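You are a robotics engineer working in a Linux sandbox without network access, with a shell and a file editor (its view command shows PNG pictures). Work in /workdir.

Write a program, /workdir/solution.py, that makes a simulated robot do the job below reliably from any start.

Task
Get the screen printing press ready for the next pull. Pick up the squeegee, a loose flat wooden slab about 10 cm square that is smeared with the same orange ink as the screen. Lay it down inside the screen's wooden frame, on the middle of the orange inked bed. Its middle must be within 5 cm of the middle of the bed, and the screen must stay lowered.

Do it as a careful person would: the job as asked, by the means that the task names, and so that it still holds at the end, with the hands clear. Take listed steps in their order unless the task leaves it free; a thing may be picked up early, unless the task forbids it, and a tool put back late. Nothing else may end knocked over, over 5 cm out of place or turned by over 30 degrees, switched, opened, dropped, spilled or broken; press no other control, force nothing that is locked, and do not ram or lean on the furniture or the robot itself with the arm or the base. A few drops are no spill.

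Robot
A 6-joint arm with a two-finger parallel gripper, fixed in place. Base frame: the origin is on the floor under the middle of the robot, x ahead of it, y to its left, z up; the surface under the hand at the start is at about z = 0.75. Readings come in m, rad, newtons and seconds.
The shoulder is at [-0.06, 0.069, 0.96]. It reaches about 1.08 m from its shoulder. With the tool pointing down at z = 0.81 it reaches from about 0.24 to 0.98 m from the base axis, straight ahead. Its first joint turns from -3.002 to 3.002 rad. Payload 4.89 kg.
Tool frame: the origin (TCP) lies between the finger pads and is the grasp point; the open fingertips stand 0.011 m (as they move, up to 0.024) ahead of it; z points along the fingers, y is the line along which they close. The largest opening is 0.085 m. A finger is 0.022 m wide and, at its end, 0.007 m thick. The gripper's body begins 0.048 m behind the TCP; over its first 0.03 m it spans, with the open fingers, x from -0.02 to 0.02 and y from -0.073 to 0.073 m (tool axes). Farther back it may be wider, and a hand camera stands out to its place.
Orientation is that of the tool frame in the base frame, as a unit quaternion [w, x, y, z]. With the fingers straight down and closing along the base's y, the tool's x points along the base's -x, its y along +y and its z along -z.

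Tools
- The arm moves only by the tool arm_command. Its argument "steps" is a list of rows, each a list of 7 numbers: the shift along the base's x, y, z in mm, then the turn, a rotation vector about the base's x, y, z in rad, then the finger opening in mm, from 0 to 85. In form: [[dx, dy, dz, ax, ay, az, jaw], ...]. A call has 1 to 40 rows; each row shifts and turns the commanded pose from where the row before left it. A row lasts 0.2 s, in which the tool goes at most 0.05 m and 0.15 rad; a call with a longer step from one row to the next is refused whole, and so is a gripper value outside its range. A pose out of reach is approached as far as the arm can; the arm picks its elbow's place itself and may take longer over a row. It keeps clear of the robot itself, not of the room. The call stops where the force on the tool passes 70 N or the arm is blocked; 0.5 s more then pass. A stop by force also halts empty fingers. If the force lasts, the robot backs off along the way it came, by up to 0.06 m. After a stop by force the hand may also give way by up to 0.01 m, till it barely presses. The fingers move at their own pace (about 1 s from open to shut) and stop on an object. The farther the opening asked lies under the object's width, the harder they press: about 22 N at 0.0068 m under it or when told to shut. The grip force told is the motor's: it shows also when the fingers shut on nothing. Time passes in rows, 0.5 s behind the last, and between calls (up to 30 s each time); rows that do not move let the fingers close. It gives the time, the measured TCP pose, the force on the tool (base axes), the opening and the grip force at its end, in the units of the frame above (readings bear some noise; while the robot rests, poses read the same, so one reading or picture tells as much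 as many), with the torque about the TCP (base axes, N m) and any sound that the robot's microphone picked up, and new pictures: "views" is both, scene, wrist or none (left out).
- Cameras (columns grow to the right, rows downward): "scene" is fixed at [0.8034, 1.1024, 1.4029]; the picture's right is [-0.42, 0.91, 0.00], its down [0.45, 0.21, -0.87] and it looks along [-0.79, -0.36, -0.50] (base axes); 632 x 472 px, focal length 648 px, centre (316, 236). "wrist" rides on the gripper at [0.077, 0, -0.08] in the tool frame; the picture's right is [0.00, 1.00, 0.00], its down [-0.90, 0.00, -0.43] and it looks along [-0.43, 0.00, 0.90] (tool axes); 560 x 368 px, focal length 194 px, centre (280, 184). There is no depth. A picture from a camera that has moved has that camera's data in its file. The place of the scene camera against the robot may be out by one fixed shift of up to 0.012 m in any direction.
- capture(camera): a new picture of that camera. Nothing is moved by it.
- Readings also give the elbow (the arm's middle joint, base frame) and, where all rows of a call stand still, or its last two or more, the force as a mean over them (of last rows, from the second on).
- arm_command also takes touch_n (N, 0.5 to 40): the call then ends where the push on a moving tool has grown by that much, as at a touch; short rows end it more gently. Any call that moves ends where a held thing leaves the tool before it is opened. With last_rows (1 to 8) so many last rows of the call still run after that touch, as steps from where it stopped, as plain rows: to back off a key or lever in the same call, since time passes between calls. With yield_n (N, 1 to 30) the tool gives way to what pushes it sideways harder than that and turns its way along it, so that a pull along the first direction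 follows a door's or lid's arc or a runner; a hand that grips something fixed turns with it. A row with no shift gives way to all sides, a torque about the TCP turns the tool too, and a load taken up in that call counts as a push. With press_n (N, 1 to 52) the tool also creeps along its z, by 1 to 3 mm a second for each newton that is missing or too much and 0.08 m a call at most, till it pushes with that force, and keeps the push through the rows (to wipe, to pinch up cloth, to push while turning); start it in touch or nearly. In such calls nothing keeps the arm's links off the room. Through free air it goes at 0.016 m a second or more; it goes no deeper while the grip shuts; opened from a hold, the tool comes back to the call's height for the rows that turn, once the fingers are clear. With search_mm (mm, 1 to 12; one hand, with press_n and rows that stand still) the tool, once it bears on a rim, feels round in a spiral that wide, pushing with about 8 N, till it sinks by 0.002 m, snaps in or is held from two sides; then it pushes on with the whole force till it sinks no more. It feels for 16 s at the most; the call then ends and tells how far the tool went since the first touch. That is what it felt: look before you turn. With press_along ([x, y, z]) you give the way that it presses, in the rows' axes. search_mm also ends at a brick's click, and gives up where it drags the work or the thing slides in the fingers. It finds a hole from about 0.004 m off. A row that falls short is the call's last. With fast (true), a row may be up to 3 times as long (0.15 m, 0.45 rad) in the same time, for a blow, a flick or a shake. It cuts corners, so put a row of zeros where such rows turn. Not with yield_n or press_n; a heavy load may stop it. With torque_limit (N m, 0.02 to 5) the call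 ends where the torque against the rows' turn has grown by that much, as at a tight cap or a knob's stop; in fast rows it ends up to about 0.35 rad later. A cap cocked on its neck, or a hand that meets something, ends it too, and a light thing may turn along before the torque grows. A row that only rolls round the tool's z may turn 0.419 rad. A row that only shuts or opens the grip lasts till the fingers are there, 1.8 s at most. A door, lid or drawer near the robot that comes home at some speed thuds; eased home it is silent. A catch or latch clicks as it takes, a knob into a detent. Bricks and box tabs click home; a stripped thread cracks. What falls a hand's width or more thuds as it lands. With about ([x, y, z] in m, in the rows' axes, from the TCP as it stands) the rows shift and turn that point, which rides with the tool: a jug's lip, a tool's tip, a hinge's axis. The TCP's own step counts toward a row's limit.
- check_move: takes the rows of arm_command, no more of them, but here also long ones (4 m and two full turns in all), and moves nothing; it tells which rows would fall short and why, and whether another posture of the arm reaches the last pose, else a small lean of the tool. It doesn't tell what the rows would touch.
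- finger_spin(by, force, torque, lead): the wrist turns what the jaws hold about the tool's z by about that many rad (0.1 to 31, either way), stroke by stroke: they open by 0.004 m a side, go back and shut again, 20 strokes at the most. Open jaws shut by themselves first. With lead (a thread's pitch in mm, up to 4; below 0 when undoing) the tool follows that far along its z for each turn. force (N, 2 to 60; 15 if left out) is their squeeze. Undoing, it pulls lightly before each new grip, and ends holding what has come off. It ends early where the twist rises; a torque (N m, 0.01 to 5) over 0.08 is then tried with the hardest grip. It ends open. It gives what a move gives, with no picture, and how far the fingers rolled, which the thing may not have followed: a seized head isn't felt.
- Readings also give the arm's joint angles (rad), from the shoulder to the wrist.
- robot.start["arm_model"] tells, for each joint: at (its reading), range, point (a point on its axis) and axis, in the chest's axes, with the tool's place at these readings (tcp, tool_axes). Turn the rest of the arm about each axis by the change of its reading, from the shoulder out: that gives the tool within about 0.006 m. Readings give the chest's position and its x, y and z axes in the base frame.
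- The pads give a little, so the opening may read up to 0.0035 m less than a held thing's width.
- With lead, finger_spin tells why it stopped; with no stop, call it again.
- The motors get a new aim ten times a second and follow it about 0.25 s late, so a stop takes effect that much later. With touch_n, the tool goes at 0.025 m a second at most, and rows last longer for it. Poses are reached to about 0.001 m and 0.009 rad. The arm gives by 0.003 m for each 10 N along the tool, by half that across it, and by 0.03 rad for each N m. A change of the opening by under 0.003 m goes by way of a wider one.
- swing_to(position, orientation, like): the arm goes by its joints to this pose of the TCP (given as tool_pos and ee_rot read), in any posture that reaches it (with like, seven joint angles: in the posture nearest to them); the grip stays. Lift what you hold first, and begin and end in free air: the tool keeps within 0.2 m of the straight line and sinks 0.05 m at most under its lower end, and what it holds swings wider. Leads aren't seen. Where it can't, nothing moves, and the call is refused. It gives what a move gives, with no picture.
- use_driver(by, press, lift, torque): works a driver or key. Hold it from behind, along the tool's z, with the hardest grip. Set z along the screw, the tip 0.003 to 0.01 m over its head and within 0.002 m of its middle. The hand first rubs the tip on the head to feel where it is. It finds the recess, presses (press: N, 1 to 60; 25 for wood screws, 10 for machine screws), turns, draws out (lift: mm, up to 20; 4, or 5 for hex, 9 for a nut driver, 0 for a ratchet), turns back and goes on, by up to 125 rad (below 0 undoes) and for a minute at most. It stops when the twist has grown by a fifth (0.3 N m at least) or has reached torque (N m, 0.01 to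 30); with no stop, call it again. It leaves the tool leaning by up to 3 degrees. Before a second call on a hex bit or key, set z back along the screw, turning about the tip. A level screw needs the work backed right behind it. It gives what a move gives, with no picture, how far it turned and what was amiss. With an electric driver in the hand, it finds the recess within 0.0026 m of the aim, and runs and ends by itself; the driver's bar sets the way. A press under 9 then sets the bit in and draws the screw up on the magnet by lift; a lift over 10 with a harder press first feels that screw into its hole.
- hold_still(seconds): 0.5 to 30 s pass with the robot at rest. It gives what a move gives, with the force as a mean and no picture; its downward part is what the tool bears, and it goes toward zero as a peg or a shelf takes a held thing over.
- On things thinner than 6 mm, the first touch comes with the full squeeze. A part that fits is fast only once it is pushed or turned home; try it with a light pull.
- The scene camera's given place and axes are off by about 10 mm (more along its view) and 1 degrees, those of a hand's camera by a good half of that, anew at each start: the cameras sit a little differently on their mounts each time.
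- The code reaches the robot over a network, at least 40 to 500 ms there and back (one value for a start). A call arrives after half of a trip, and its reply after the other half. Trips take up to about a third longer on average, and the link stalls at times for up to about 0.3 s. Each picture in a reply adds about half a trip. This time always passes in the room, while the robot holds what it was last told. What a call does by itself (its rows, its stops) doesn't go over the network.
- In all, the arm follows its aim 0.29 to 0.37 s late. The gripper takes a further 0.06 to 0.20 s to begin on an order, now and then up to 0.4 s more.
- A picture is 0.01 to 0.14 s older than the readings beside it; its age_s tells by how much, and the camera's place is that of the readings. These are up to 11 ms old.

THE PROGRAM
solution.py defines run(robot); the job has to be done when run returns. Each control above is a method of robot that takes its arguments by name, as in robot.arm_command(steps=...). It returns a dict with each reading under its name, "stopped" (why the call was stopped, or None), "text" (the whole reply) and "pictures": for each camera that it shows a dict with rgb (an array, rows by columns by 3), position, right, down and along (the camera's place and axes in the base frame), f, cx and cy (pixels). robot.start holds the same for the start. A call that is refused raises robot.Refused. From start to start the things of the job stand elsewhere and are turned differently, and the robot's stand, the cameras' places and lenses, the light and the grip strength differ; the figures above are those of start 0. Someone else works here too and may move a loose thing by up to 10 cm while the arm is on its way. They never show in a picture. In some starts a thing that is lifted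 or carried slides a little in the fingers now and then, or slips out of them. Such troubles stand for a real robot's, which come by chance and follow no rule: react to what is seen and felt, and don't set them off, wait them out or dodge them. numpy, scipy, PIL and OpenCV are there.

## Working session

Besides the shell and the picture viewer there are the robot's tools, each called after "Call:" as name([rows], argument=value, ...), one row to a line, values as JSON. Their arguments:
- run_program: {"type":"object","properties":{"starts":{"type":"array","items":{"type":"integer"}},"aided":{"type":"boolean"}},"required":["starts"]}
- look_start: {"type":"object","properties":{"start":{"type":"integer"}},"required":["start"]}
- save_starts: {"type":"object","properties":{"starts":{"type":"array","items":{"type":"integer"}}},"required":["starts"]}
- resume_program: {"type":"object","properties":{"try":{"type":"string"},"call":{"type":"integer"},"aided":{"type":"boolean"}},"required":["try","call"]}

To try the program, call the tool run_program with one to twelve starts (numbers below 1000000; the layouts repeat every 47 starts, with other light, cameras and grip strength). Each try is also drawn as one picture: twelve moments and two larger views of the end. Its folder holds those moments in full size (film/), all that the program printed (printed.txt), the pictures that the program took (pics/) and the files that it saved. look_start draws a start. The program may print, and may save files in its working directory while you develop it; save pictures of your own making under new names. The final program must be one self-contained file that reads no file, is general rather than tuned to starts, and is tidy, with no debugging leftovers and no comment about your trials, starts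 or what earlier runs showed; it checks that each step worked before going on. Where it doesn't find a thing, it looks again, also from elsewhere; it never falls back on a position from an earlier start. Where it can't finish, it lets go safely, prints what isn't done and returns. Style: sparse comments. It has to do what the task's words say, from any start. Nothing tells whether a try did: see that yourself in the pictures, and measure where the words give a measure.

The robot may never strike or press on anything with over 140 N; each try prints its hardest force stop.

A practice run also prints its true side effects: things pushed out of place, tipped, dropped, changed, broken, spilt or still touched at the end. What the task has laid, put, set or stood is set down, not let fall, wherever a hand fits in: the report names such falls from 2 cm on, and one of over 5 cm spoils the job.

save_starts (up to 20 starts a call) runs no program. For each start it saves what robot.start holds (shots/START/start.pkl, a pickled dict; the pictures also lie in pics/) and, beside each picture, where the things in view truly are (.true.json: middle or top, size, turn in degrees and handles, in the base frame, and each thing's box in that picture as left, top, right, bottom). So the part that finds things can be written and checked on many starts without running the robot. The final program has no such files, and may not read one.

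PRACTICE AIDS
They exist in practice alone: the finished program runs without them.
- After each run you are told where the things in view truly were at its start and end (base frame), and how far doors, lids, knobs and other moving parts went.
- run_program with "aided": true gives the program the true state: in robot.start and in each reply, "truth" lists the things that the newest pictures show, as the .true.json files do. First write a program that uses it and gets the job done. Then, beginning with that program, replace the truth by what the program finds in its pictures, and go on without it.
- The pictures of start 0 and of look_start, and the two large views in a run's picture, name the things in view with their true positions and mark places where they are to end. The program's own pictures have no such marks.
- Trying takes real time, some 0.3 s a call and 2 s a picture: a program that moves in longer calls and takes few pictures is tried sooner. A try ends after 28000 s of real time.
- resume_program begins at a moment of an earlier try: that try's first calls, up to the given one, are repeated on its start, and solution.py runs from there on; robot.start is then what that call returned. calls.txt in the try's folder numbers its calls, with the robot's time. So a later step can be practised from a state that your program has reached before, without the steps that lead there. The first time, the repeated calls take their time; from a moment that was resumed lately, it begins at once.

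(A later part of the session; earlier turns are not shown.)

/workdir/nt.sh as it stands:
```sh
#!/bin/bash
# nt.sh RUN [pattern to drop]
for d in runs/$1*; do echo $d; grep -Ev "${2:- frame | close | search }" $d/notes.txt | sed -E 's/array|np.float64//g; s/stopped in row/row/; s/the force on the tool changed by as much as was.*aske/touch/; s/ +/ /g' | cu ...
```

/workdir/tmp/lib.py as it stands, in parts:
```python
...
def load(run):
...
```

```bash
cd /workdir; ./nt.sh 016_start10 'xxxx' | cut -c1-190; ./nt.sh 016 ' frame | close | search | hover | touch|changed by| down | grip | located' | cut -c1-150 | grep -v start10 | tail -42
```

```text
runs/016_start10
 13 30.9 frame (([0.1423, 1.0039, 0.8341]), (0.0019121438365811458)) None mount [-0.0058 0.0003 0.0058 -0.0015 -0.0003 -0.0008] 6
 16 44.1 search [ 0.1 -0.19 0. ] at [0.24 0.831 0.876] yaw 42 tilt 0.6 0.98
 19 56.4 close at [0.241 0.831 0.877] yaw 43 tilt 0.5 0.97
 22 68.1 close at [0.241 0.832 0.875] yaw 43 tilt 1.1 0.94
 22 68.1 located at [0.241 0.832 0.876] yaw 43 tilt 0.6
 22 68.1 plan (([ 0., 30., 0., 0.]), 0, ([0. , 0. , 0.054]))
 24 73.5 hover at [0.241 0.832 0.876] yaw 43 tilt 0.5 ['0.97', '0.93', '0.94'] True
 26 79.5 down [0.6517 0.0626 0.7815] [-0.0048 0.001 -0.0079] [0.6, -0.2, 0.3]
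 27 81.3 grip 0.0761 36.7 [-0.4, -0.1, 0.9]
 29 83.1 in hand at [0.241 0.831 0.888] yaw 43 tilt 0.5 0.93 slid [ 0.2 -0.3 -0.3] [-0.2 0.2 0.2] 0.0761
 30 87.9 stop row 17: the held thing left the tool; the commanded pose is [-0.0004 -0.0006 -0.0009] [0.3, -0.1, -0.7]
 35 103.0 search [ 0.01 -0. 0.02] at [0.133 1.013 0.841] yaw 63 tilt 2.4 0.92
 38 115.7 close at [0.133 1.013 0.842] yaw 64 tilt 1.2 0.96
 41 127.7 close at [0.132 1.013 0.841] yaw 63 tilt 1.0 0.90
 41 127.7 located at [0.133 1.013 0.843] yaw 63 tilt 0.2
 41 127.7 plan (([ 0., 30., 0., 0.]), 0.01, ([0. , 0. , 0.054]))
 44 141.1 hover at [0.133 1.013 0.843] yaw 63 tilt 0.4 ['0.96', '0.89', '0.93'] True
 46 147.2 down [ 1.5203 -0.5733 -0.3679] [-0.0038 -0.0001 0.0009] [-0.6, 0.4, -0.1]
 47 149.0 grip 0.0759 37.0 [-1.6, -0.7, 2.9]
 49 151.2 in hand at [0.134 1.012 0.885] yaw 64 tilt 1.7 0.89 slid [ 0.5 -1.1 -0.1] [-1.5 0.2 0.3] 0.0759
 51 153.3 in hand at [0.145 1.004 0.89 ] yaw 64 tilt 2.2 0.89 slid [ 0.5 -1.1 0.2] [-2. -0.1 0.3] 0.0759
 53 159.0 stop row 7: touch [ 0.0001 -0.0001 0.005 ] [0.6, 0.4, 0.0]
 53 159.0 set down 0.0 [ 0.0932 -0.0968 1.0165] [0.6, 0.4, 0.0] 0.0759
 58 174.3 search [ 0.01 -0.01 0.02] at [0.145 1.004 0.84 ] yaw 63 tilt 2.8 0.95
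 61 186.9 close at [0.145 1.004 0.842] yaw 63 tilt 0.9 0.96
 64 198.6 close at [0.145 1.004 0.841] yaw 63 tilt 0.5 0.89
 64 198.6 located at [0.145 1.003 0.842] yaw 63 tilt 0.1
 49 151.2 in hand at [0.134 1.012 0.885] yaw 64 tilt 1.7 0.89 slid [ 0.5 -1.1 -0.1] [-1.5 0.2 0.3] 0.0759
 51 153.3 in hand at [0.145 1.004 0.89 ] yaw 64 tilt 2.2 0.89 slid [ 0.5 -1.1 0.2] [-2. -0.1 0.3] 0.0759
runs/016_start13
 21 66.9 plan (([ 0., 30., 0., 0.]), 0, ([0. , 0. , 0.054]))
 29 89.8 in hand at [0.282 0.845 0.888] yaw 85 tilt 2.2 0.91 slid [ 0.4 -0.3 0.4] [-1.8 0.4 0.2] 0.076
 31 94.2 in hand at [0.193 1.005 0.889] yaw 93 tilt 3.0 0.90 slid [ 0.2 -0.3 0.1] [-3.1 1.5 0.3] 0.076
runs/016_start15
 22 70.0 plan (([ 0., 40., 0., 0.]), 0.02, ([0. , 0. , 0.054]))
 29 83.0 in hand at [0.265 0.914 0.887] yaw 23 tilt 0.3 0.93 slid [ 1. -0.2 0.6] [ 0.2 0.3 -0.1] 0.0761
 31 87.2 in hand at [0.142 1.054 0.889] yaw 63 tilt 0.8 0.92 slid [ 1.3 -0.8 0.9] [-0.5 0.7 -0.2] 0.0761
runs/016_start17
 22 72.2 plan (([ 0., 25., 0., 0.]), 0.01, ([0. , 0. , 0.054]))
 29 94.5 in hand at [0.224 0.77 0.888] yaw 170 tilt 2.5 0.95 slid [-0. 0.4 0.3] [-2.5 0.2 -0.2] 0.0762
 31 100.3 in hand at [0.093 1.004 0.887] yaw 97 tilt 2.9 0.92 slid [-0.2 0.5 0.3] [-2.8 0. -0.2] 0.0762
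runs/016_start19
 21 72.1 plan (([180., 40., 0., 0.]), 0.01, ([0. , 0. , 0.054]))
 29 97.2 in hand at [0.174 0.975 0.889] yaw -67 tilt 1.7 0.92 slid [-0.3 0.5 1.1] [-1.5 0.9 -0.1] 0.076
 31 100.7 in hand at [0.143 1.054 0.891] yaw -83 tilt 0.9 0.91 slid [-0. 0.8 0.5] [-0.2 1. 0.1] 0.076
runs/016_start22
 22 67.8 plan (([180., 25., 0., 0.]), 0.01, ([0. , 0. , 0.054]))
 30 89.6 in hand at [0.253 0.88 0.889] yaw -77 tilt 4.3 0.94 slid [-0.5 0.6 1.6] [-3.8 0.8 -0. ] 0.0767
 32 93.8 in hand at [0.144 1.004 0.889] yaw -85 tilt 3.8 0.92 slid [-0.4 0.8 1.5] [-3.8 0.4 -0.2] 0.0767
runs/016_start24
 22 66.1 plan (([ 0., 25., 0., 0.]), 0.01, ([0. , 0. , 0.054]))
 29 85.9 in hand at [0.232 0.77 0.89 ] yaw -170 tilt 1.1 0.95 slid [0.2 0.3 0.9] [-0.7 0.7 -0.4] 0.0759
 31 92.3 in hand at [0.092 1.005 0.888] yaw 95 tilt 4.5 0.90 slid [ 0.4 0. -0.8] [-1.6 4.5 -0.1] 0.0759
runs/016_start25
 21 67.6 plan (([180., 25., 0., 0.]), 0.01, ([0. , 0. , 0.054]))
 29 89.4 in hand at [0.151 0.943 0.887] yaw -39 tilt 1.4 0.94 slid [-0.3 0.1 -0.5] [1.6 0.6 0.1] 0.0761
 31 93.5 in hand at [0.144 1.003 0.887] yaw -87 tilt 1.9 0.91 slid [-0.2 0.4 -1.4] [ 1.8 -0.7 -0. ] 0.0761
runs/016_start26
 21 66.2 plan (([180., 25., 0., 0.]), 0.01, ([0. , 0. , 0.054]))
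 29 85.6 in hand at [0.251 0.905 0.887] yaw -32 tilt 0.9 0.94 slid [-0.2 -0.2 -0.5] [0.6 0.4 0.1] 0.0758
 31 89.6 in hand at [0.144 1.003 0.886] yaw -80 tilt 1.1 0.91 slid [ 0.1 0. -1.8] [ 0.5 -0.8 -0.1] 0.0758
runs/016_start28
 21 69.3 plan (([ 0., 45., 0., 0.]), 0.01, ([-0. , -0.01 , 0.054]))
 28 85.3 in hand at [0.205 0.979 0.883] yaw 56 tilt 1.0 0.91 slid [ 2.2 -1.2 -0.5] [-0.1 -1.1 0.2] 0.0761
 30 88.5 in hand at [0.195 1.045 0.886] yaw 56 tilt 4.2 0.91 slid [ 2.5 -1.3 -1.3] [-0.3 4.2 0.1] 0.0761
runs/016_start29
 22 68.1 plan (([180., 30., 0., 0.]), 0.01, ([0. , 0. , 0.054]))
 29 84.0 in hand at [0.277 0.762 0.889] yaw -137 tilt 1.1 0.90 slid [-0.5 -0.2 -0.6] [ 0.8 -0.9 -0.4] 0.0758
 31 89.5 in hand at [0.145 1.005 0.888] yaw -121 tilt 2.4 0.89 slid [-0.5 0.1 -0.8] [ 1.5 -1.8 -0.3] 0.0758
```

View /workdir/runs/016_start10/film.png

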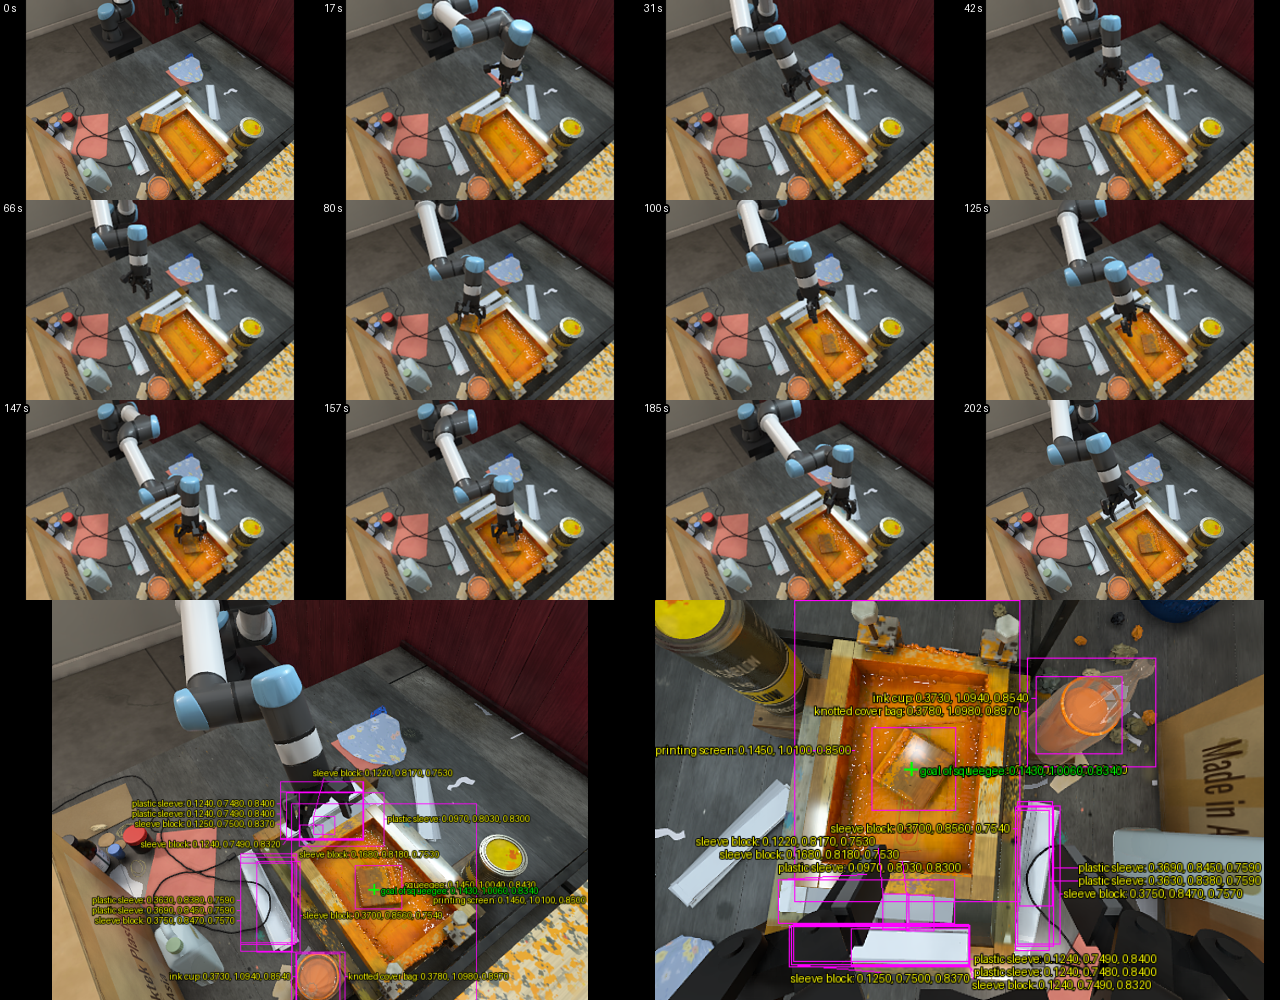

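Call:
run_program(starts=[51,63,65,67,58,61,70,59,98,110,112,114])

```text
start 51: the program ran to its end; ended at 207 s after 66 calls; force stops 0; side effects: none; picture: runs/017_start51/film.png
truly, at the start (base frame, m): squeegee middle [0.232, 0.979, 0.843], turned -21.0 degrees; inked screen bed top [0.193, 1.056, 0.834], turned 0.0 degrees; foam offcut middle [-0.094, 0.635, 0.752]; flowered cloth middle [-0.162, 0.643, 0.753]; cloth scrap middle [-0.258, 0.526, 0.751]; plastic sleeve middle [0.174, 0.798, 0.84]; plastic sleeve middle [0.174, 0.799, 0.84]; sleeve block middle [0.175, 0.8, 0.837], turned 2.0 degrees; sleeve block middle [0.174, 0.799, 0.832], turned 2.0 degrees
truly, at the end (base frame, m): squeegee middle [0.193, 1.055, 0.843], turned -88.0 degrees; inked screen bed top [0.193, 1.056, 0.834], turned 0.0 degrees; printing screen middle [0.195, 1.06, 0.85], turned to -0.0 degrees (shut 0.0, open 68.0); plastic sleeve middle [0.147, 0.853, 0.83]; plastic sleeve middle [0.174, 0.799, 0.84]; plastic sleeve middle [0.174, 0.798, 0.84]; sleeve block middle [0.175, 0.8, 0.837], turned 2.0 degrees; sleeve block middle [0.174, 0.799, 0.832], turned 2.0 degrees; sleeve block middle [0.172, 0.867, 0.753], turned 91.0 degrees; sleeve block middle [0.218, 0.868, 0.753], turned 90.0 degrees; sleeve block middle [0.126, 0.868, 0.753], turned 88.0 degrees; tin lid middle [-0.038, 1.178, 0.944], turned 12.0 degrees; knotted cover bag middle [0.428, 1.148, 0.897]; ink tin middle [-0.038, 1.178, 0.87], turned 12.0 degrees; ink cup middle [0.423, 1.144, 0.854], turned 0.0 degrees; plastic sleeve middle [0.413, 0.888, 0.759]
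truly, parts that move: printing screen turns from 0 (shut) to 68 (open) degrees: -0 at the start, -0 to -0 on the way, -0 at the end
The squeegee lies on the middle of the bed.

start 63: the program ran to its end; ended at 362 s after 106 calls; force stops 0; side effects: none; picture: runs/017_start63/film.png
truly, at the start (base frame, m): squeegee middle [0.13, 0.971, 0.857], turned -22.0 degrees; inked screen bed top [0.143, 1.056, 0.834], turned 0.0 degrees; foam offcut middle [-0.144, 0.635, 0.752]; flowered cloth middle [-0.212, 0.643, 0.753]; plastic sleeve middle [0.124, 0.798, 0.84]; plastic sleeve middle [0.124, 0.799, 0.84]; sleeve block middle [0.125, 0.8, 0.837], turned 2.0 degrees; sleeve block middle [0.124, 0.799, 0.832], turned 2.0 degrees
truly, at the end (base frame, m): squeegee middle [0.143, 1.054, 0.843], turned -80.0 degrees; inked screen bed top [0.143, 1.056, 0.834], turned 0.0 degrees; printing screen middle [0.145, 1.06, 0.85], turned to -0.0 degrees (shut 0.0, open 68.0); plastic sleeve middle [0.097, 0.853, 0.83]; plastic sleeve middle [0.124, 0.799, 0.84]; plastic sleeve middle [0.124, 0.798, 0.84]; sleeve block middle [0.125, 0.8, 0.837], turned 2.0 degrees; sleeve block middle [0.124, 0.799, 0.832], turned 2.0 degrees; sleeve block middle [0.122, 0.867, 0.753], turned 91.0 degrees; sleeve block middle [0.168, 0.868, 0.753], turned 90.0 degrees; sleeve block middle [0.076, 0.868, 0.753], turned 88.0 degrees; tin lid middle [-0.088, 1.178, 0.944], turned 12.0 degrees; knotted cover bag middle [0.378, 1.148, 0.897]; ink cup middle [0.373, 1.144, 0.854], turned 0.0 degrees; ink tin middle [-0.088, 1.178, 0.87], turned 12.0 degrees; plastic sleeve middle [0.363, 0.888, 0.759]
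truly, parts that move: printing screen turns from 0 (shut) to 68 (open) degrees: -0 at the start, -0 to -0 on the way, -0 at the end
The squeegee lies on the middle of the bed.

start 65: the program ran to its end; ended at 197 s after 63 calls; force stops 0; side effects: none; picture: runs/017_start65/film.png
truly, at the start (base frame, m): squeegee middle [0.246, 0.946, 0.877], turned -176.0 degrees; inked screen bed top [0.143, 1.056, 0.834], turned 0.0 degrees
truly, at the end (base frame, m): squeegee middle [0.143, 1.055, 0.843], turned -120.0 degrees; inked screen bed top [0.143, 1.056, 0.834], turned 0.0 degrees; printing screen middle [0.145, 1.06, 0.85], turned to -0.0 degrees (shut 0.0, open 68.0); plastic sleeve middle [0.097, 0.853, 0.83]; plastic sleeve middle [0.124, 0.799, 0.84]; plastic sleeve middle [0.124, 0.798, 0.84]; sleeve block middle [0.125, 0.8, 0.837], turned 2.0 degrees; sleeve block middle [0.124, 0.799, 0.832], turned 2.0 degrees; knotted cover bag middle [0.378, 1.148, 0.897]; ink cup middle [0.373, 1.144, 0.854], turned 0.0 degrees; sleeve block middle [0.168, 0.868, 0.753], turned 90.0 degrees; sleeve block middle [0.122, 0.867, 0.753], turned 91.0 degrees; sleeve block middle [0.076, 0.868, 0.753], turned 88.0 degrees; plastic sleeve middle [0.363, 0.888, 0.759]; plastic sleeve middle [0.369, 0.895, 0.759]; sleeve block middle [0.37, 0.906, 0.754], turned -96.0 degrees
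truly, parts that move: printing screen turns from 0 (shut) to 68 (open) degrees: -0 at the start, -0 to -0 on the way, -0 at the end
The squeegee lies on the middle of the bed.

start 67: the program ran to its end; ended at 201 s after 65 calls; force stops 0; side effects: none; picture: runs/017_start67/film.png
truly, at the start (base frame, m): squeegee middle [0.184, 0.909, 0.843], turned -179.0 degrees; inked screen bed top [0.143, 1.006, 0.834], turned 0.0 degrees; plastic sleeve middle [0.124, 0.748, 0.84]; plastic sleeve middle [0.124, 0.749, 0.84]; sleeve block middle [0.125, 0.75, 0.837], turned 2.0 degrees; sleeve block middle [0.124, 0.749, 0.832], turned 2.0 degrees; plastic sleeve middle [0.097, 0.803, 0.83]; foam offcut middle [-0.144, 0.585, 0.752]; sleeve block middle [0.076, 0.818, 0.753], turned 88.0 degrees; flowered cloth middle [-0.212, 0.593, 0.753]; sleeve block middle [0.122, 0.817, 0.753], turned 91.0 degrees; sleeve block middle [0.168, 0.818, 0.753], turned 90.0 degrees
truly, at the end (base frame, m): squeegee middle [0.142, 1.004, 0.843], turned -115.0 degrees; inked screen bed top [0.143, 1.006, 0.834], turned 0.0 degrees; printing screen middle [0.145, 1.01, 0.85], turned to -0.0 degrees (shut 0.0, open 68.0); plastic sleeve middle [0.097, 0.803, 0.83]; plastic sleeve middle [0.124, 0.749, 0.84]; plastic sleeve middle [0.124, 0.748, 0.84]; sleeve block middle [0.125, 0.75, 0.837], turned 2.0 degrees; sleeve block middle [0.124, 0.749, 0.832], turned 2.0 degrees; knotted cover bag middle [0.378, 1.098, 0.897]; ink cup middle [0.373, 1.094, 0.854], turned 0.0 degrees; sleeve block middle [0.168, 0.818, 0.753], turned 90.0 degrees; sleeve block middle [0.122, 0.817, 0.753], turned 91.0 degrees; sleeve block middle [0.076, 0.818, 0.753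], turned 88.0 degrees; plastic sleeve middle [0.363, 0.838, 0.759]; plastic sleeve middle [0.369, 0.845, 0.759]; sleeve block middle [0.37, 0.856, 0.754], turned -96.0 degrees
truly, parts that move: printing screen turns from 0 (shut) to 68 (open) degrees: -0 at the start, -0 to -0 on the way, -0 at the end
The squeegee lies on the middle of the bed.

start 58: the program ran to its end; ended at 146 s after 44 calls; force stops 0; side effects: none; picture: runs/017_start58/film.png
truly, at the start (base frame, m): squeegee middle [0.343, 0.817, 0.771], turned 164.0 degrees; inked screen bed top [0.093, 1.006, 0.834], turned 0.0 degrees; foam offcut middle [-0.194, 0.585, 0.752]; flowered cloth middle [-0.262, 0.593, 0.753]; plastic sleeve middle [0.074, 0.748, 0.84]; plastic sleeve middle [0.074, 0.749, 0.84]; sleeve block middle [0.075, 0.75, 0.837], turned 2.0 degrees; sleeve block middle [0.074, 0.749, 0.832], turned 2.0 degrees; plastic sleeve middle [0.047, 0.803, 0.83]; plastic sleeve middle [-0.213, 0.857, 0.761]; cloth scrap middle [-0.358, 0.476, 0.751]; plastic sleeve middle [-0.216, 0.86, 0.761]; sleeve block middle [-0.211, 0.859, 0.759], turned 51.0 degrees; plastic sleeve middle [-0.22, 0.863, 0.762]; sleeve block middle [-0.213, 0.858, 0.755], turned 52.0 degrees; sleeve block middle [0.026, 0.818, 0.753], turned 88.0 degrees
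truly, at the end (base frame, m): squeegee middle [0.091, 1.006, 0.843], turned -116.0 degrees; inked screen bed top [0.093, 1.006, 0.834], turned 0.0 degrees; printing screen middle [0.095, 1.01, 0.85], turned to -0.0 degrees (shut 0.0, open 68.0); plastic sleeve middle [0.047, 0.803, 0.83]; plastic sleeve middle [0.074, 0.749, 0.84]; plastic sleeve middle [0.074, 0.748, 0.84]; sleeve block middle [0.075, 0.75, 0.837], turned 2.0 degrees; sleeve block middle [0.074, 0.749, 0.832], turned 2.0 degrees; knotted cover bag middle [0.328, 1.098, 0.897]; ink cup middle [0.323, 1.094, 0.854], turned 0.0 degrees; sleeve block middle [0.118, 0.818, 0.753], turned 90.0 degrees; sleeve block middle [0.072, 0.817, 0.753], turned 91.0 degrees; sleeve block middle [0.026, 0.818, 0.753], turned 88.0 degrees; sleeve block middle [0.32, 0.856, 0.754], turned -96.0 degrees; sleeve block middle [0.328, 0.847, 0.757], turned -97.0 degrees; plastic sleeve middle [0.334, 0.841, 0.76]
truly, parts that move: printing screen turns from 0 (shut) to 68 (open) degrees: -0 at the start, -0 to -0 on the way, -0 at the end
The squeegee lies on the middle of the bed.

start 61: the program ran to its end; ended at 171 s after 55 calls; force stops 0; side effects: none; picture: runs/017_start61/film.png
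truly, at the start (base frame, m): squeegee middle [0.373, 0.823, 0.772], turned 174.0 degrees; inked screen bed top [0.143, 1.006, 0.834], turned 0.0 degrees; rubber band middle [0.531, 0.409, 0.751], turned 0.0 degrees; cord offcut middle [0.532, 0.461, 0.752]; jar lid middle [0.576, 0.514, 0.813], turned 0.0 degrees
truly, at the end (base frame, m): squeegee middle [0.143, 0.985, 0.843], turned -115.0 degrees; inked screen bed top [0.143, 1.006, 0.834], turned 0.0 degrees; printing screen middle [0.145, 1.01, 0.85], turned to -0.0 degrees (shut 0.0, open 68.0); plastic sleeve middle [0.097, 0.803, 0.83]; plastic sleeve middle [0.124, 0.749, 0.84]; plastic sleeve middle [0.124, 0.748, 0.84]; sleeve block middle [0.125, 0.75, 0.837], turned 2.0 degrees; sleeve block middle [0.124, 0.749, 0.832], turned 2.0 degrees; knotted cover bag middle [0.378, 1.098, 0.897]; sleeve block middle [0.168, 0.818, 0.753], turned 90.0 degrees; sleeve block middle [0.122, 0.817, 0.753], turned 91.0 degrees; ink cup middle [0.373, 1.094, 0.854], turned 0.0 degrees; sleeve block middle [0.076, 0.818, 0.753], turned 88.0 degrees; sleeve block middle [0.37, 0.856, 0.754], turned -96.0 degrees; plastic sleeve middle [0.374, 0.839, 0.759]; plastic sleeve middle [0.379, 0.846, 0.759]
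truly, parts that move: printing screen turns from 0 (shut) to 68 (open) degrees: -0 at the start, -0 to -0 on the way, -0 at the end
The squeegee lies on the middle of the bed.

start 70: the program ran to its end; ended at 144 s after 44 calls; force stops 0; side effects: none; picture: runs/017_start70/film.png
truly, at the start (base frame, m): squeegee middle [0.113, 0.966, 0.86], turned 38.0 degrees; inked screen bed top [0.093, 1.056, 0.834], turned 0.0 degrees; cord offcut middle [0.482, 0.511, 0.752]; jar lid middle [0.526, 0.564, 0.813], turned 0.0 degrees; plastic sleeve middle [0.074, 0.798, 0.84]; plastic sleeve middle [0.074, 0.799, 0.84]; sleeve block middle [0.075, 0.8, 0.837], turned 2.0 degrees; sleeve block middle [0.074, 0.799, 0.832], turned 2.0 degrees; lead connector middle [0.339, 0.738, 0.755], turned -175.0 degrees; pigment jar middle [0.526, 0.564, 0.784], turned 0.0 degrees; power lead middle [0.48, 0.619, 0.755]
truly, at the end (base frame, m): squeegee middle [0.094, 1.055, 0.843], turned 63.0 degrees; inked screen bed top [0.093, 1.056, 0.834], turned 0.0 degrees; printing screen middle [0.095, 1.06, 0.85], turned to -0.0 degrees (shut 0.0, open 68.0); plastic sleeve middle [0.047, 0.853, 0.83]; plastic sleeve middle [0.074, 0.799, 0.84]; plastic sleeve middle [0.074, 0.798, 0.84]; sleeve block middle [0.075, 0.8, 0.837], turned 2.0 degrees; knotted cover bag middle [0.328, 1.148, 0.897]; sleeve block middle [0.074, 0.799, 0.832], turned 2.0 degrees; ink cup middle [0.323, 1.144, 0.854], turned 0.0 degrees; sleeve block middle [0.118, 0.868, 0.753], turned 90.0 degrees; sleeve block middle [0.072, 0.867, 0.753], turned 91.0 degrees; plastic sleeve middle [0.313, 0.888, 0.759]; plastic sleeve middle [0.319, 0.895, 0.759]; jerrycan cap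 middle [0.51, 0.972, 0.988], turned 2.0 degrees; sleeve block middle [0.32, 0.906, 0.754], turned -96.0 degrees
truly, parts that move: printing screen turns from 0 (shut) to 68 (open) degrees: -0 at the start, -0 to -0 on the way, -0 at the end
The squeegee lies on the middle of the bed.

start 59: the program ran to its end; ended at 171 s after 56 calls; force stops 0; side effects: none; picture: runs/017_start59/film.png
truly, at the start (base frame, m): squeegee middle [0.115, 0.916, 0.86], turned 120.0 degrees; inked screen bed top [0.093, 1.006, 0.834], turned 0.0 degrees; rubber band middle [0.481, 0.409, 0.751], turned 0.0 degrees; cord offcut middle [0.482, 0.461, 0.752]; jar lid middle [0.526, 0.514, 0.813], turned 0.0 degrees; pigment jar middle [0.526, 0.514, 0.784], turned 0.0 degrees; power lead middle [0.48, 0.569, 0.755]; rubber band middle [0.55, 0.439, 0.755], turned 0.0 degrees; rubber band middle [0.549, 0.438, 0.751], turned 0.0 degrees; rubber band middle [0.555, 0.43, 0.754], turned 0.0 degrees; lead connector middle [0.339, 0.688, 0.755], turned -175.0 degrees
truly, at the end (base frame, m): squeegee middle [0.094, 1.005, 0.843], turned 98.0 degrees; inked screen bed top [0.093, 1.006, 0.834], turned 0.0 degrees; printing screen middle [0.095, 1.01, 0.85], turned to -0.0 degrees (shut 0.0, open 68.0); plastic sleeve middle [0.047, 0.803, 0.83]; plastic sleeve middle [0.074, 0.749, 0.84]; plastic sleeve middle [0.074, 0.748, 0.84]; sleeve block middle [0.075, 0.75, 0.837], turned 2.0 degrees; sleeve block middle [0.074, 0.749, 0.832], turned 2.0 degrees; sleeve block middle [0.118, 0.818, 0.753], turned 90.0 degrees; sleeve block middle [0.072, 0.817, 0.753], turned 91.0 degrees; sleeve block middle [0.026, 0.818, 0.753], turned 88.0 degrees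; knotted cover bag middle [0.328, 1.098, 0.897]; tin lid middle [-0.138, 1.128, 0.944], turned 12.0 degrees; ink cup middle [0.323, 1.094, 0.854], turned 0.0 degrees; plastic sleeve middle [0.313, 0.838, 0.759]; plastic sleeve middle [0.319, 0.845, 0.759]
truly, parts that move: printing screen turns from 0 (shut) to 68 (open) degrees: -0 at the start, -0 to -0 on the way, -0 at the end
The squeegee lies on the middle of the bed.

start 98: the program ran to its end; ended at 348 s after 107 calls; force stops 0; side effects: none; picture: runs/017_start98/film.png
truly, at the start (base frame, m): squeegee middle [0.232, 0.979, 0.843], turned -21.0 degrees; inked screen bed top [0.193, 1.056, 0.834], turned 0.0 degrees; foam offcut middle [-0.094, 0.635, 0.752]; flowered cloth middle [-0.162, 0.643, 0.753]; plastic sleeve middle [0.174, 0.798, 0.84]; plastic sleeve middle [0.174, 0.799, 0.84]; sleeve block middle [0.175, 0.8, 0.837], turned 2.0 degrees; sleeve block middle [0.174, 0.799, 0.832], turned 2.0 degrees; cloth scrap middle [-0.258, 0.526, 0.751]; plastic sleeve middle [0.147, 0.853, 0.83]
truly, at the end (base frame, m): squeegee middle [0.192, 1.053, 0.843], turned -85.0 degrees; inked screen bed top [0.193, 1.056, 0.834], turned 0.0 degrees; printing screen middle [0.195, 1.06, 0.85], turned to -0.0 degrees (shut 0.0, open 68.0); plastic sleeve middle [0.147, 0.853, 0.83]; plastic sleeve middle [0.174, 0.799, 0.84]; plastic sleeve middle [0.174, 0.798, 0.84]; sleeve block middle [0.175, 0.8, 0.837], turned 2.0 degrees; sleeve block middle [0.174, 0.799, 0.832], turned 2.0 degrees; sleeve block middle [0.172, 0.867, 0.753], turned 91.0 degrees; sleeve block middle [0.218, 0.868, 0.753], turned 90.0 degrees; sleeve block middle [0.126, 0.868, 0.753],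 turned 88.0 degrees; tin lid middle [-0.038, 1.178, 0.944], turned 12.0 degrees; knotted cover bag middle [0.428, 1.148, 0.897]; ink tin middle [-0.038, 1.178, 0.87], turned 12.0 degrees; ink cup middle [0.423, 1.144, 0.854], turned 0.0 degrees; plastic sleeve middle [0.413, 0.888, 0.759]
truly, parts that move: printing screen turns from 0 (shut) to 68 (open) degrees: -0 at the start, -0 to -0 on the way, -0 at the end
The squeegee lies on the middle of the bed.

start 110: the program ran to its end; ended at 266 s after 86 calls; force stops 0; side effects: none; picture: runs/017_start110/film.png
truly, at the start (base frame, m): squeegee middle [0.13, 0.971, 0.857], turned -22.0 degrees; inked screen bed top [0.143, 1.056, 0.834], turned 0.0 degrees; plastic sleeve middle [0.124, 0.798, 0.84]; plastic sleeve middle [0.124, 0.799, 0.84]; foam offcut middle [-0.144, 0.635, 0.752]; sleeve block middle [0.125, 0.8, 0.837], turned 2.0 degrees; sleeve block middle [0.124, 0.799, 0.832], turned 2.0 degrees; flowered cloth middle [-0.212, 0.643, 0.753]; plastic sleeve middle [0.097, 0.853, 0.83]; sleeve block middle [0.076, 0.868, 0.753], turned 88.0 degrees; sleeve block middle [0.122, 0.867, 0.753], turned 91.0 degrees
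truly, at the end (base frame, m): squeegee middle [0.142, 1.055, 0.843], turned -81.0 degrees; inked screen bed top [0.143, 1.056, 0.834], turned 0.0 degrees; printing screen middle [0.145, 1.06, 0.85], turned to -0.0 degrees (shut 0.0, open 68.0); plastic sleeve middle [0.097, 0.853, 0.83]; plastic sleeve middle [0.124, 0.799, 0.84]; plastic sleeve middle [0.124, 0.798, 0.84]; sleeve block middle [0.125, 0.8, 0.837], turned 2.0 degrees; sleeve block middle [0.124, 0.799, 0.832], turned 2.0 degrees; sleeve block middle [0.122, 0.867, 0.753], turned 91.0 degrees; sleeve block middle [0.168, 0.868, 0.753], turned 90.0 degrees; sleeve block middle [0.076, 0.868, 0.753], turned 88.0 degrees; tin lid middle [-0.088, 1.178, 0.944], turned 12.0 degrees; knotted cover bag middle [0.378, 1.148, 0.897]; ink cup middle [0.373, 1.144, 0.854], turned 0.0 degrees; ink tin middle [-0.088, 1.178, 0.87], turned 12.0 degrees; plastic sleeve middle [0.363, 0.888, 0.759]
truly, parts that move: printing screen turns from 0 (shut) to 68 (open) degrees: -0 at the start, -0 to -0 on the way, -0 at the end
The squeegee lies on the middle of the bed.

start 112: the program ran to its end; ended at 194 s after 63 calls; force stops 0; side effects: none; picture: runs/017_start112/film.png
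truly, at the start (base frame, m): squeegee middle [0.246, 0.946, 0.877], turned -176.0 degrees; inked screen bed top [0.143, 1.056, 0.834], turned 0.0 degrees; foam offcut middle [-0.144, 0.635, 0.752]
truly, at the end (base frame, m): squeegee middle [0.144, 1.043, 0.843], turned -126.0 degrees; inked screen bed top [0.143, 1.056, 0.834], turned 0.0 degrees; printing screen middle [0.145, 1.06, 0.85], turned to -0.0 degrees (shut 0.0, open 68.0); plastic sleeve middle [0.097, 0.853, 0.83]; plastic sleeve middle [0.124, 0.799, 0.84]; plastic sleeve middle [0.124, 0.798, 0.84]; sleeve block middle [0.125, 0.8, 0.837], turned 2.0 degrees; sleeve block middle [0.124, 0.799, 0.832], turned 2.0 degrees; knotted cover bag middle [0.378, 1.148, 0.897]; sleeve block middle [0.168, 0.868, 0.753], turned 90.0 degrees; ink cup middle [0.373, 1.144, 0.854], turned 0.0 degrees; sleeve block middle [0.122, 0.867, 0.753], turned 91.0 degrees; sleeve block middle [0.076, 0.868, 0.753], turned 88.0 degrees; plastic sleeve middle [0.363, 0.888, 0.759]; plastic sleeve middle [0.369, 0.895, 0.759]; sleeve block middle [0.37, 0.906, 0.754], turned -96.0 degrees
truly, parts that move: printing screen turns from 0 (shut) to 68 (open) degrees: -0 at the start, -0 to -0 on the way, -0 at the end
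The squeegee lies on the middle of the bed.

start 114: the program ran to its end; ended at 195 s after 65 calls; force stops 0; side effects: none; picture: runs/017_start114/film.png
truly, at the start (base frame, m): squeegee middle [0.184, 0.909, 0.843], turned -179.0 degrees; inked screen bed top [0.143, 1.006, 0.834], turned 0.0 degrees; plastic sleeve middle [0.124, 0.748, 0.84]; plastic sleeve middle [0.124, 0.749, 0.84]; foam offcut middle [-0.144, 0.585, 0.752]; sleeve block middle [0.125, 0.75, 0.837], turned 2.0 degrees; sleeve block middle [0.124, 0.749, 0.832], turned 2.0 degrees; flowered cloth middle [-0.212, 0.593, 0.753]; plastic sleeve middle [0.097, 0.803, 0.83]
truly, at the end (base frame, m): squeegee middle [0.144, 1.002, 0.843], turned -113.0 degrees; inked screen bed top [0.143, 1.006, 0.834], turned 0.0 degrees; printing screen middle [0.145, 1.01, 0.85], turned to -0.0 degrees (shut 0.0, open 68.0); plastic sleeve middle [0.097, 0.803, 0.83]; plastic sleeve middle [0.124, 0.749, 0.84]; plastic sleeve middle [0.124, 0.748, 0.84]; sleeve block middle [0.125, 0.75, 0.837], turned 2.0 degrees; sleeve block middle [0.124, 0.749, 0.832], turned 2.0 degrees; knotted cover bag middle [0.378, 1.098, 0.897]; ink cup middle [0.373, 1.094, 0.854], turned 0.0 degrees; sleeve block middle [0.168, 0.818, 0.753], turned 90.0 degrees; sleeve block middle [0.122, 0.817, 0.753], turned 91.0 degrees; sleeve block middle [0.076, 0.818, 0.753], turned 88.0 degrees; plastic sleeve middle [0.363, 0.838, 0.759]; plastic sleeve middle [0.369, 0.845, 0.759]; sleeve block middle [0.37, 0.856, 0.754], turned -96.0 degrees
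truly, parts that move: printing screen turns from 0 (shut) to 68 (open) degrees: -0 at the start, -0 to -0 on the way, -0 at the end
The squeegee lies on the middle of the bed.
```

```bash
cd /workdir; for s in 63 61 59 98 110; do ./nt.sh 017_start$s ' frame | close |touch|changed by| grip ' | cut -c1-150; done
```

```text
runs/017_start63
 15 46.1 search [ 0.1 -0.19 0. ] at [0.129 0.971 0.856] yaw -22 tilt 20.9 0.97
 21 76.4 located at [0.13 0.97 0.858] yaw -22 tilt 21.2
 21 76.4 plan None
 21 76.4 shift (0.07, ([0.0123, 0.0213, 0. ]), ([ -0., 0., -20.]))
 24 89.9 hover at [0.13 0.97 0.858] yaw -22 tilt 21.1 ['0.97', '0.98', '0.94'] True
 30 103.1 stop row 5: the held thing left the tool; the commanded pose is [-0.0096 -0.017 -0.0076] [0.7, 0.0, -0.6]
 35 119.0 search [-0.02 -0.09 0.03] at [0.131 0.972 0.843] yaw -20 tilt 0.5 0.98
 41 144.4 located at [0.131 0.972 0.844] yaw -20 tilt 1.1
 41 144.4 plan None
 41 144.4 shift (0.07, ([0.0107, 0.0228, 0. ]), ([ -0., 0., -20.]))
 44 157.7 hover at [0.131 0.972 0.844] yaw -20 tilt 0.7 ['0.97', '0.94', '0.95'] True
 50 170.6 stop row 3: the held thing left the tool; the commanded pose is [-0.0089 -0.0206 0.0001] [0.1, -0.8, 1.3]
 55 186.5 search [-0.01 -0.09 0.02] at [0.131 0.972 0.843] yaw -20 tilt 0.3 0.98
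 61 211.5 located at [0.131 0.972 0.844] yaw -20 tilt 0.9
 61 211.5 plan None
 61 211.5 shift (0.07, ([0.0107, 0.0229, 0. ]), ([ -0., -0., -20.]))
 64 224.8 hover at [0.131 0.972 0.844] yaw -20 tilt 0.5 ['0.98', '0.94', '0.94'] True
 71 241.0 stop row 3: the held thing left the tool; the commanded pose is [-0.0002 0. -0.0327] [-0.3, 0.5, 1.5]
 76 257.4 search [-0.01 -0.09 0.02] at [0.136 0.988 0.842] yaw -32 tilt 1.8 0.98
 82 282.6 located at [0.136 0.987 0.843] yaw -32 tilt 0.9
 82 282.6 plan (([180., 45., 3., 0.]), 0, ([0. , 0. , 0.054]))
 85 295.5 hover at [0.136 0.987 0.843] yaw -32 tilt 0.8 ['0.98', '0.94', '0.95'] True
 87 302.1 down [-0.3242 0.5264 0.0508] [ 0.0023 -0.0009 -0.0068] [-0.2, -0.2, -0.2]
 90 306.7 in hand at [0.136 0.987 0.889] yaw -32 tilt 2.7 0.92 slid [ 0. 0.2 -0.1] [ 2.8 0.4 -0.3] 0.0763
 92 311.3 in hand at [0.143 1.053 0.889] yaw -80 tilt 1.4 0.90 slid [0.3 0.5 0.3] [ 1.4 0.4 -0. ] 0.0763
 94 317.5 set down 0.0 [-0.0812 0.2273 0.2128] [-0.4, 0.7, 0.5] 0.0763
 99 333.7 search [-0.01 -0. 0.02] at [0.143 1.054 0.843] yaw -80 tilt 1.1 0.97
105 359.0 located at [0.143 1.054 0.843] yaw -80 tilt 0.3
runs/017_start61
 26 67.8 search [ 0.1 -0.19 0. ] at [0.375 0.824 0.766] yaw 173 tilt 1.7 0.89
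 32 92.8 located at [0.373 0.823 0.771] yaw 173 tilt 2.1
 32 92.8 plan (([180., 25., 0., 0.]), 0, ([-0. , -0.02 , 0.054]))
 34 102.0 hover at [0.373 0.823 0.771] yaw 173 tilt 1.5 ['0.96', '0.96', '0.93'] True
 36 108.5 down [ 0.4176 0.136 -0.2367] [0.0021 0.0011 0.0042] [0.2, -0.5, 0.3]
 39 114.2 in hand at [0.386 0.822 0.889] yaw 174 tilt 2.2 0.92 slid [-0.7 -0.1 0.8] [-1.7 1.5 0.3] 0.0758
 41 120.6 in hand at [0.143 0.985 0.887] yaw -114 tilt 1.1 0.88 slid [-0.4 -0.1 -0.1] [-1.2 0.1 0.5] 0.0758
 43 126.9 set down 0.0 [-0.2001 0.1911 -0.3945] [-0.6, 0.4, -1.2] 0.0758
 48 142.8 search [-0.01 -0.02 0.02] at [0.143 0.986 0.84 ] yaw -115 tilt 3.2 0.96
 54 167.4 located at [0.143 0.986 0.843] yaw -115 tilt 0.8
runs/017_start59
 26 65.6 search [ 0.1 -0.19 0. ] at [0.114 0.919 0.854] yaw 121 tilt 20.7 0.96
 32 95.3 located at [0.115 0.915 0.86 ] yaw 120 tilt 21.5
 32 95.3 plan (([ 0., 35., 0., 0.]), 0, ([0. , 0. , 0.054]))
 35 107.5 hover at [0.116 0.915 0.859] yaw 121 tilt 21.4 ['0.97', '0.97', '0.90'] True
 37 113.5 down [-0.6823 -1.1729 -0.0894] [ 0.0008 0.0043 -0.0021] [0.6, 0.3, 0.2]
 40 118.0 in hand at [0.117 0.917 0.887] yaw 121 tilt 2.4 0.92 slid [ 0.9 -1.2 0.5] [-1.5 1.6 1.2] 0.0758
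 42 121.4 in hand at [0.095 1.004 0.887] yaw 97 tilt 2.3 0.90 slid [ 0.8 -1.3 0.4] [-1.1 2. 1.1] 0.0758
 44 127.4 set down 0.0 [-0.098 0.2228 0.4409] [-0.4, 0.3, 0.4] 0.0758
 49 143.0 search [ 0.01 -0. 0.02] at [0.094 1.005 0.842] yaw 98 tilt 0.3 0.97
 55 167.6 located at [0.095 1.005 0.842] yaw 97 tilt 0.5
runs/017_start98
 15 42.8 search [ 0.1 -0.19 0. ] at [0.231 0.979 0.842] yaw -21 tilt 0.4 0.98
 21 67.2 located at [0.231 0.978 0.843] yaw -21 tilt 0.6
 21 67.2 plan None
 21 67.2 shift (0.07, ([-0.0243, 0.015 , 0. ]), ([ -0., 0., -32.]))
 24 80.2 hover at [0.231 0.978 0.843] yaw -21 tilt 0.4 ['0.97', '0.95', '0.95'] True
 30 93.0 stop row 7: the held thing left the tool; the commanded pose is [ 0.0189 -0.0101 0.0003] [-1.0, -0.1, 0.7]
 35 108.4 search [ 0.04 -0.08 0.02] at [0.228 0.979 0.842] yaw -22 tilt 0.7 0.98
 41 133.0 located at [0.229 0.979 0.843] yaw -22 tilt 0.6
 41 133.0 plan None
 41 133.0 shift (0.07, ([-0.0151, 0.0243, 0. ]), ([ 0., -0., -32.]))
 44 145.9 hover at [0.229 0.979 0.843] yaw -23 tilt 0.3 ['0.97', '0.95', '0.95'] True
 51 162.0 stop row 3: the held thing left the tool; the commanded pose is [-0.0006 0.0006 -0.0338] [-0.3, 0.2, 1.3]
 56 177.7 search [ 0.03 -0.08 0.02] at [0.219 0.989 0.842] yaw -35 tilt 1.0 0.98
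 62 202.0 located at [0.219 0.989 0.842] yaw -35 tilt 0.5
 62 202.0 plan None
 62 202.0 shift (0.05, ([-0.0147, 0.0233, 0. ]), ([ -0., 0., -20.]))
 65 214.9 hover at [0.219 0.989 0.843] yaw -35 tilt 0.4 ['0.97', '0.95', '0.95'] True
 72 230.4 stop row 3: the held thing left the tool; the commanded pose is [-0.0015 -0.0001 -0.0338] [0.6, 0.3, -0.9]
 77 246.3 search [ 0.02 -0.07 0.02] at [0.206 1.005 0.842] yaw -45 tilt 0.7 0.98
 83 270.8 located at [0.206 1.005 0.843] yaw -45 tilt 0.9
 83 270.8 plan (([180., 45., 0., 0.]), 0.02, ([0. , 0. , 0.054]))
 86 283.1 hover at [0.206 1.005 0.843] yaw -45 tilt 0.7 ['0.97', '0.94', '0.91'] True
 88 289.7 down [0.7975 0.3865 0.7138] [ 0.0036 -0.0019 0.0014] [0.3, -0.5, -0.7]
 91 294.1 in hand at [0.206 1.006 0.887] yaw -45 tilt 3.9 0.90 slid [-0.8 0.4 -1.7] [ 0.4 -3.9 0.2] 0.0759
 93 298.1 in hand at [0.193 1.053 0.887] yaw -85 tilt 4.4 0.92 slid [-0.7 -0. -1.6] [ 0.1 -4.3 0.2] 0.0759
 95 303.9 set down 0.0 [-0.7069 0.3 -0.7209] [0.1, -0.2, 1.0] 0.0759
100 319.8 search [-0. -0.03 0.02] at [0.193 1.055 0.839] yaw -84 tilt 2.1 0.97
106 344.2 located at [0.192 1.054 0.842] yaw -85 tilt 1.0
runs/017_start110
 15 41.0 search [ 0.1 -0.19 0. ] at [0.129 0.972 0.855] yaw -22 tilt 20.9 0.96
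 21 67.8 located at [0.13 0.971 0.856] yaw -22 tilt 21.0
 21 67.8 plan None
 21 67.8 shift (0.07, ([0.0123, 0.0213, 0. ]), ([ 0., -0., -20.]))
 24 80.2 hover at [0.13 0.971 0.857] yaw -22 tilt 21.0 ['0.98', '0.98', '0.94'] True
 30 91.5 stop row 5: the held thing left the tool; the commanded pose is [-0.0101 -0.0154 -0.0071] [1.1, 0.1, 2.1]
 35 106.3 search [-0.02 -0.09 0.03] at [0.13 0.973 0.842] yaw -23 tilt 0.7 0.98
 41 129.6 located at [0.13 0.973 0.843] yaw -23 tilt 0.6
 41 129.6 plan None
 41 129.6 shift (0.07, ([0.0108, 0.023 , 0. ]), ([ 0., 0., -20.]))
 44 142.2 hover at [0.13 0.973 0.843] yaw -23 tilt 0.3 ['0.97', '0.94', '0.96'] True
 51 156.8 stop row 3: the held thing left the tool; the commanded pose is [-0.0001 0. -0.0313] [0.7, -0.5, 0.3]
 56 172.0 search [-0.02 -0.09 0.02] at [0.133 0.989 0.843] yaw -33 tilt 0.6 0.98
 62 195.4 located at [0.133 0.989 0.843] yaw -33 tilt 0.5
 62 195.4 plan (([180., 40., 3., 0.]), 0.01, ([0. , 0. , 0.054]))
 65 206.6 hover at [0.133 0.99 0.843] yaw -33 tilt 0.3 ['0.98', '0.94', '0.94'] True
 67 212.5 down [-0.033 -0.3139 -0.4141] [-0.0057 0.0045 -0.0007] [0.5, -0.7, 0.4]
 70 216.3 in hand at [0.133 0.989 0.887] yaw -33 tilt 0.9 0.92 slid [-0.7 -0.1 -0.3] [-0.3 -0.9 -0.2] 0.0764
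 72 220.3 in hand at [0.142 1.055 0.888] yaw -81 tilt 0.4 0.92 slid [-0.6 0.1 0.3] [0.7 0.1 0.1] 0.0764
 74 225.5 set down 0.0 [0.0766 0.3721 0.5542] [0.5, 1.1, 0.5] 0.0764
 79 240.4 search [-0.01 -0.01 0.02] at [0.143 1.056 0.841] yaw -81 tilt 1.0 0.97
 85 263.8 located at [0.143 1.056 0.842] yaw -81 tilt 0.5
```

```bash
cd /workdir && grep -h frame runs/017_start*/notes.txt | sed -E 's/array|np.float64//g; s/ +/ /g' | cut -c1-170; cat tmp/lib.py; python3 - <<'E'
import pickle,numpy as np
for run,rng in (('017_start63',range(25,33)),('017_start63',range(45,53)),('017_start98',range(26,33)),('017_start98',range(47,53))):
    L=pickle.load(open(f'/workdir/runs/{run}/log.pkl','rb'))
    print(run)
    for i in rng:
        o=L[i]
        print(i,o.get('time'),o.get('tool_pos'),o.get('force'),o.get('finger_gap'),o.get('grasp_force'),(o.get('stopped') or '')[:60])
E
```

```text
 12 27.6 frame (([0.1432, 1.0543, 0.8337]), (0.0014539684561744848)) None mount [ 0.001 0.0001 -0.0025 0.0029 0.0037 -0.0089] 6
 12 28.6 frame (([0.1429, 1.0535, 0.8342]), (0.0011701154489294973)) None mount [-0.002 0.0031 -0.0122 0.0051 0.0117 -0.0012] 6
 12 28.1 frame (([0.143 , 1.0035, 0.8345]), (-0.000566660783722513)) None mount [-0.0002 -0.0045 -0.0088 0.0058 -0.0016 0.0026] 6
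 12 28.7 frame (([0.1932, 1.0544, 0.8343]), (-0.0015086165726314396)) None mount [ 0.0041 0.0001 -0.02 0.0074 -0.0006 0.0085] 6
 12 30.7 frame (([0.0929, 1.0041, 0.8342]), (5.832496075523639e-05)) None mount [-0.0017 0.003 -0.0022 0.0033 -0.0003 0.0033] 6
 23 51.8 frame (([0.0928, 1.0041, 0.8336]), (0.0013464138536341676)) None mount [-0.0054 -0.0037 0.0083 -0.0056 -0.01 -0.007 ] 6
 23 53.9 frame (([0.1426, 1.0045, 0.8339]), (0.0002919739412487642)) None mount [-0.0029 0.0045 -0.0083 -0.0008 -0.004 -0.0062] 6
 12 31.3 frame (([0.143 , 1.0535, 0.8345]), (0.0003008250275048962)) None mount [-0.0007 -0.0039 -0.0027 0.0097 0.005 0.0022] 6
 12 28.6 frame (([0.1427, 1.054 , 0.8342]), (0.002403180616812254)) None mount [ 0.0011 0.0069 -0.0034 -0.0048 0.0029 0.0058] 6
 12 29.0 frame (([0.1434, 1.0045, 0.8325]), (-0.0006985255287327686)) None mount [-0.0002 0.0016 -0.0002 -0.0122 0.0017 -0.0035] 6
 12 32.0 frame (([0.0928, 1.0546, 0.8339]), (0.00018539637704193256)) None mount [-0.0028 0. 0.0088 0.0044 0.0029 0.0045] 6
 12 29.7 frame (([0.192 , 1.0542, 0.8344]), (0.001850227350880652)) None mount [-0.0036 0.0034 0.0022 0.0067 -0.0006 -0.0111] 6
for f in ('head','dbg','kin','hand','eye','slab','press','plan'): exec(open(f'dev/{f}.py').read())
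import sys,time,json,glob,os
def load(run):
    L=pickle.load(open(f'runs/{run}/log.pkl','rb'))
    V=[]
    for o in L[1:]:
        if 'wrist' in (o.get('pictures') or {}):
            v=View(o['pictures']['wrist'],fingers=True);v.o=o;V.append(v)
    T={}
    for o in L:
        for t in o.get('truth') or []:T[t['name']]=t
    return L,V,T
def show(name,im,s=1):
    im=np.nan_to_num(im)
    if im.dtype!=np.uint8: im=(np.clip(im,0,1)*255).astype(np.uint8)
    if im.ndim==3: im=im[...,::-1]
    cv2.imwrite(f'tmp/{name}.png',cv2.resize(im,None,fx=s,fy=s,interpolation=cv2.INTER_CUBIC))
017_start63
25 92.9 [0.1293, 0.9714, 0.9273] [0.0, -0.5, 0.7] 0.0704 0.1 
26 94.1 [0.1305, 0.9701, 0.9273] [0.2, -0.8, -0.2] 0.0704 0.1 
27 96.9 [0.1296, 0.9694, 0.8962] [-0.1, 0.3, -0.4] 0.0704 0.1 
28 99.4 [0.1303, 0.9698, 0.8875] [0.5, 0.6, 1.1] 0.0704 0.8 stopped in row 8: the force on the tool changed by as much a
29 101.4 [0.1306, 0.97, 0.887] [0.1, 1.0, 11.4] 0.0719 3.2 
30 103.1 [0.1334, 0.9741, 0.8794] [0.7, 0.0, -0.6] 0.0703 0.1 stopped in row 5: the held thing left the tool; the commande
31 105.1 [0.1331, 0.9745, 0.9147] [0.3, -0.1, -0.6] 0.0703 0.1 
32 107.1 [0.1332, 0.9745, 0.9148] [-0.1, 0.5, -0.1] 0.0852 0.0 
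017_start63
45 160.7 [0.1272, 0.9682, 0.9137] [-1.0, 0.1, -0.3] 0.0707 0.0 
46 161.9 [0.1287, 0.9669, 0.9137] [0.9, 0.4, -0.7] 0.0707 0.2 
47 164.8 [0.1277, 0.966, 0.8805] [-0.3, -0.2, 0.0] 0.0707 0.0 
48 167.1 [0.1283, 0.9655, 0.8725] [0.4, -0.1, 0.7] 0.0707 0.6 stopped in row 7: the force on the tool changed by as much a
49 169.1 [0.1292, 0.9661, 0.8714] [-0.1, 1.0, 11.7] 0.0715 3.1 
50 170.6 [0.1301, 0.9684, 0.8715] [0.1, -0.8, 1.3] 0.0707 0.6 stopped in row 3: the held thing left the tool; the commande
51 172.6 [0.1301, 0.9684, 0.907] [-0.1, 0.0, 0.1] 0.0706 0.0 
52 174.6 [0.1301, 0.9684, 0.9069] [1.2, 0.4, 0.5] 0.0851 0.1 
017_start98
26 84.2 [0.2279, 0.972, 0.9126] [0.1, 0.6, 0.0] 0.0703 0.0 
27 86.9 [0.2275, 0.9725, 0.8791] [0.3, -0.4, 0.3] 0.0703 0.2 
28 89.1 [0.2282, 0.9729, 0.872] [0.1, 0.2, 0.9] 0.0703 0.3 stopped in row 7: the force on the tool changed by as much a
29 91.0 [0.2286, 0.9731, 0.8715] [-0.3, 1.5, 11.9] 0.0716 3.1 
30 93.0 [0.2224, 0.9774, 0.8718] [-1.0, -0.1, 0.7] 0.0704 0.2 stopped in row 7: the held thing left the tool; the commande
31 95.0 [0.2229, 0.9771, 0.9063] [0.4, 1.0, -0.2] 0.0704 0.1 
32 96.8 [0.2229, 0.9771, 0.9063] [0.4, -0.6, 0.3] 0.0851 0.0 
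017_start98
47 152.4 [0.2254, 0.9734, 0.8782] [0.0, 0.1, 0.0] 0.0704 0.0 
48 154.4 [0.2253, 0.9732, 0.872] [0.2, 0.0, 0.3] 0.0704 0.4 stopped in row 7: the force on the tool changed by as much a
49 156.3 [0.2253, 0.9733, 0.8715] [-3.0, 1.2, 11.7] 0.0715 2.5 
50 160.8 [0.2126, 0.9961, 0.8713] [2.2, -2.3, 11.2] 0.0722 4.8 
51 162.0 [0.212, 0.9967, 0.8725] [-0.3, 0.2, 1.3] 0.0702 0.2 stopped in row 3: the held thing left the tool; the commande
52 163.9 [0.2123, 0.9958, 0.9062] [0.5, 0.6, -0.3] 0.0702 0.0 
```

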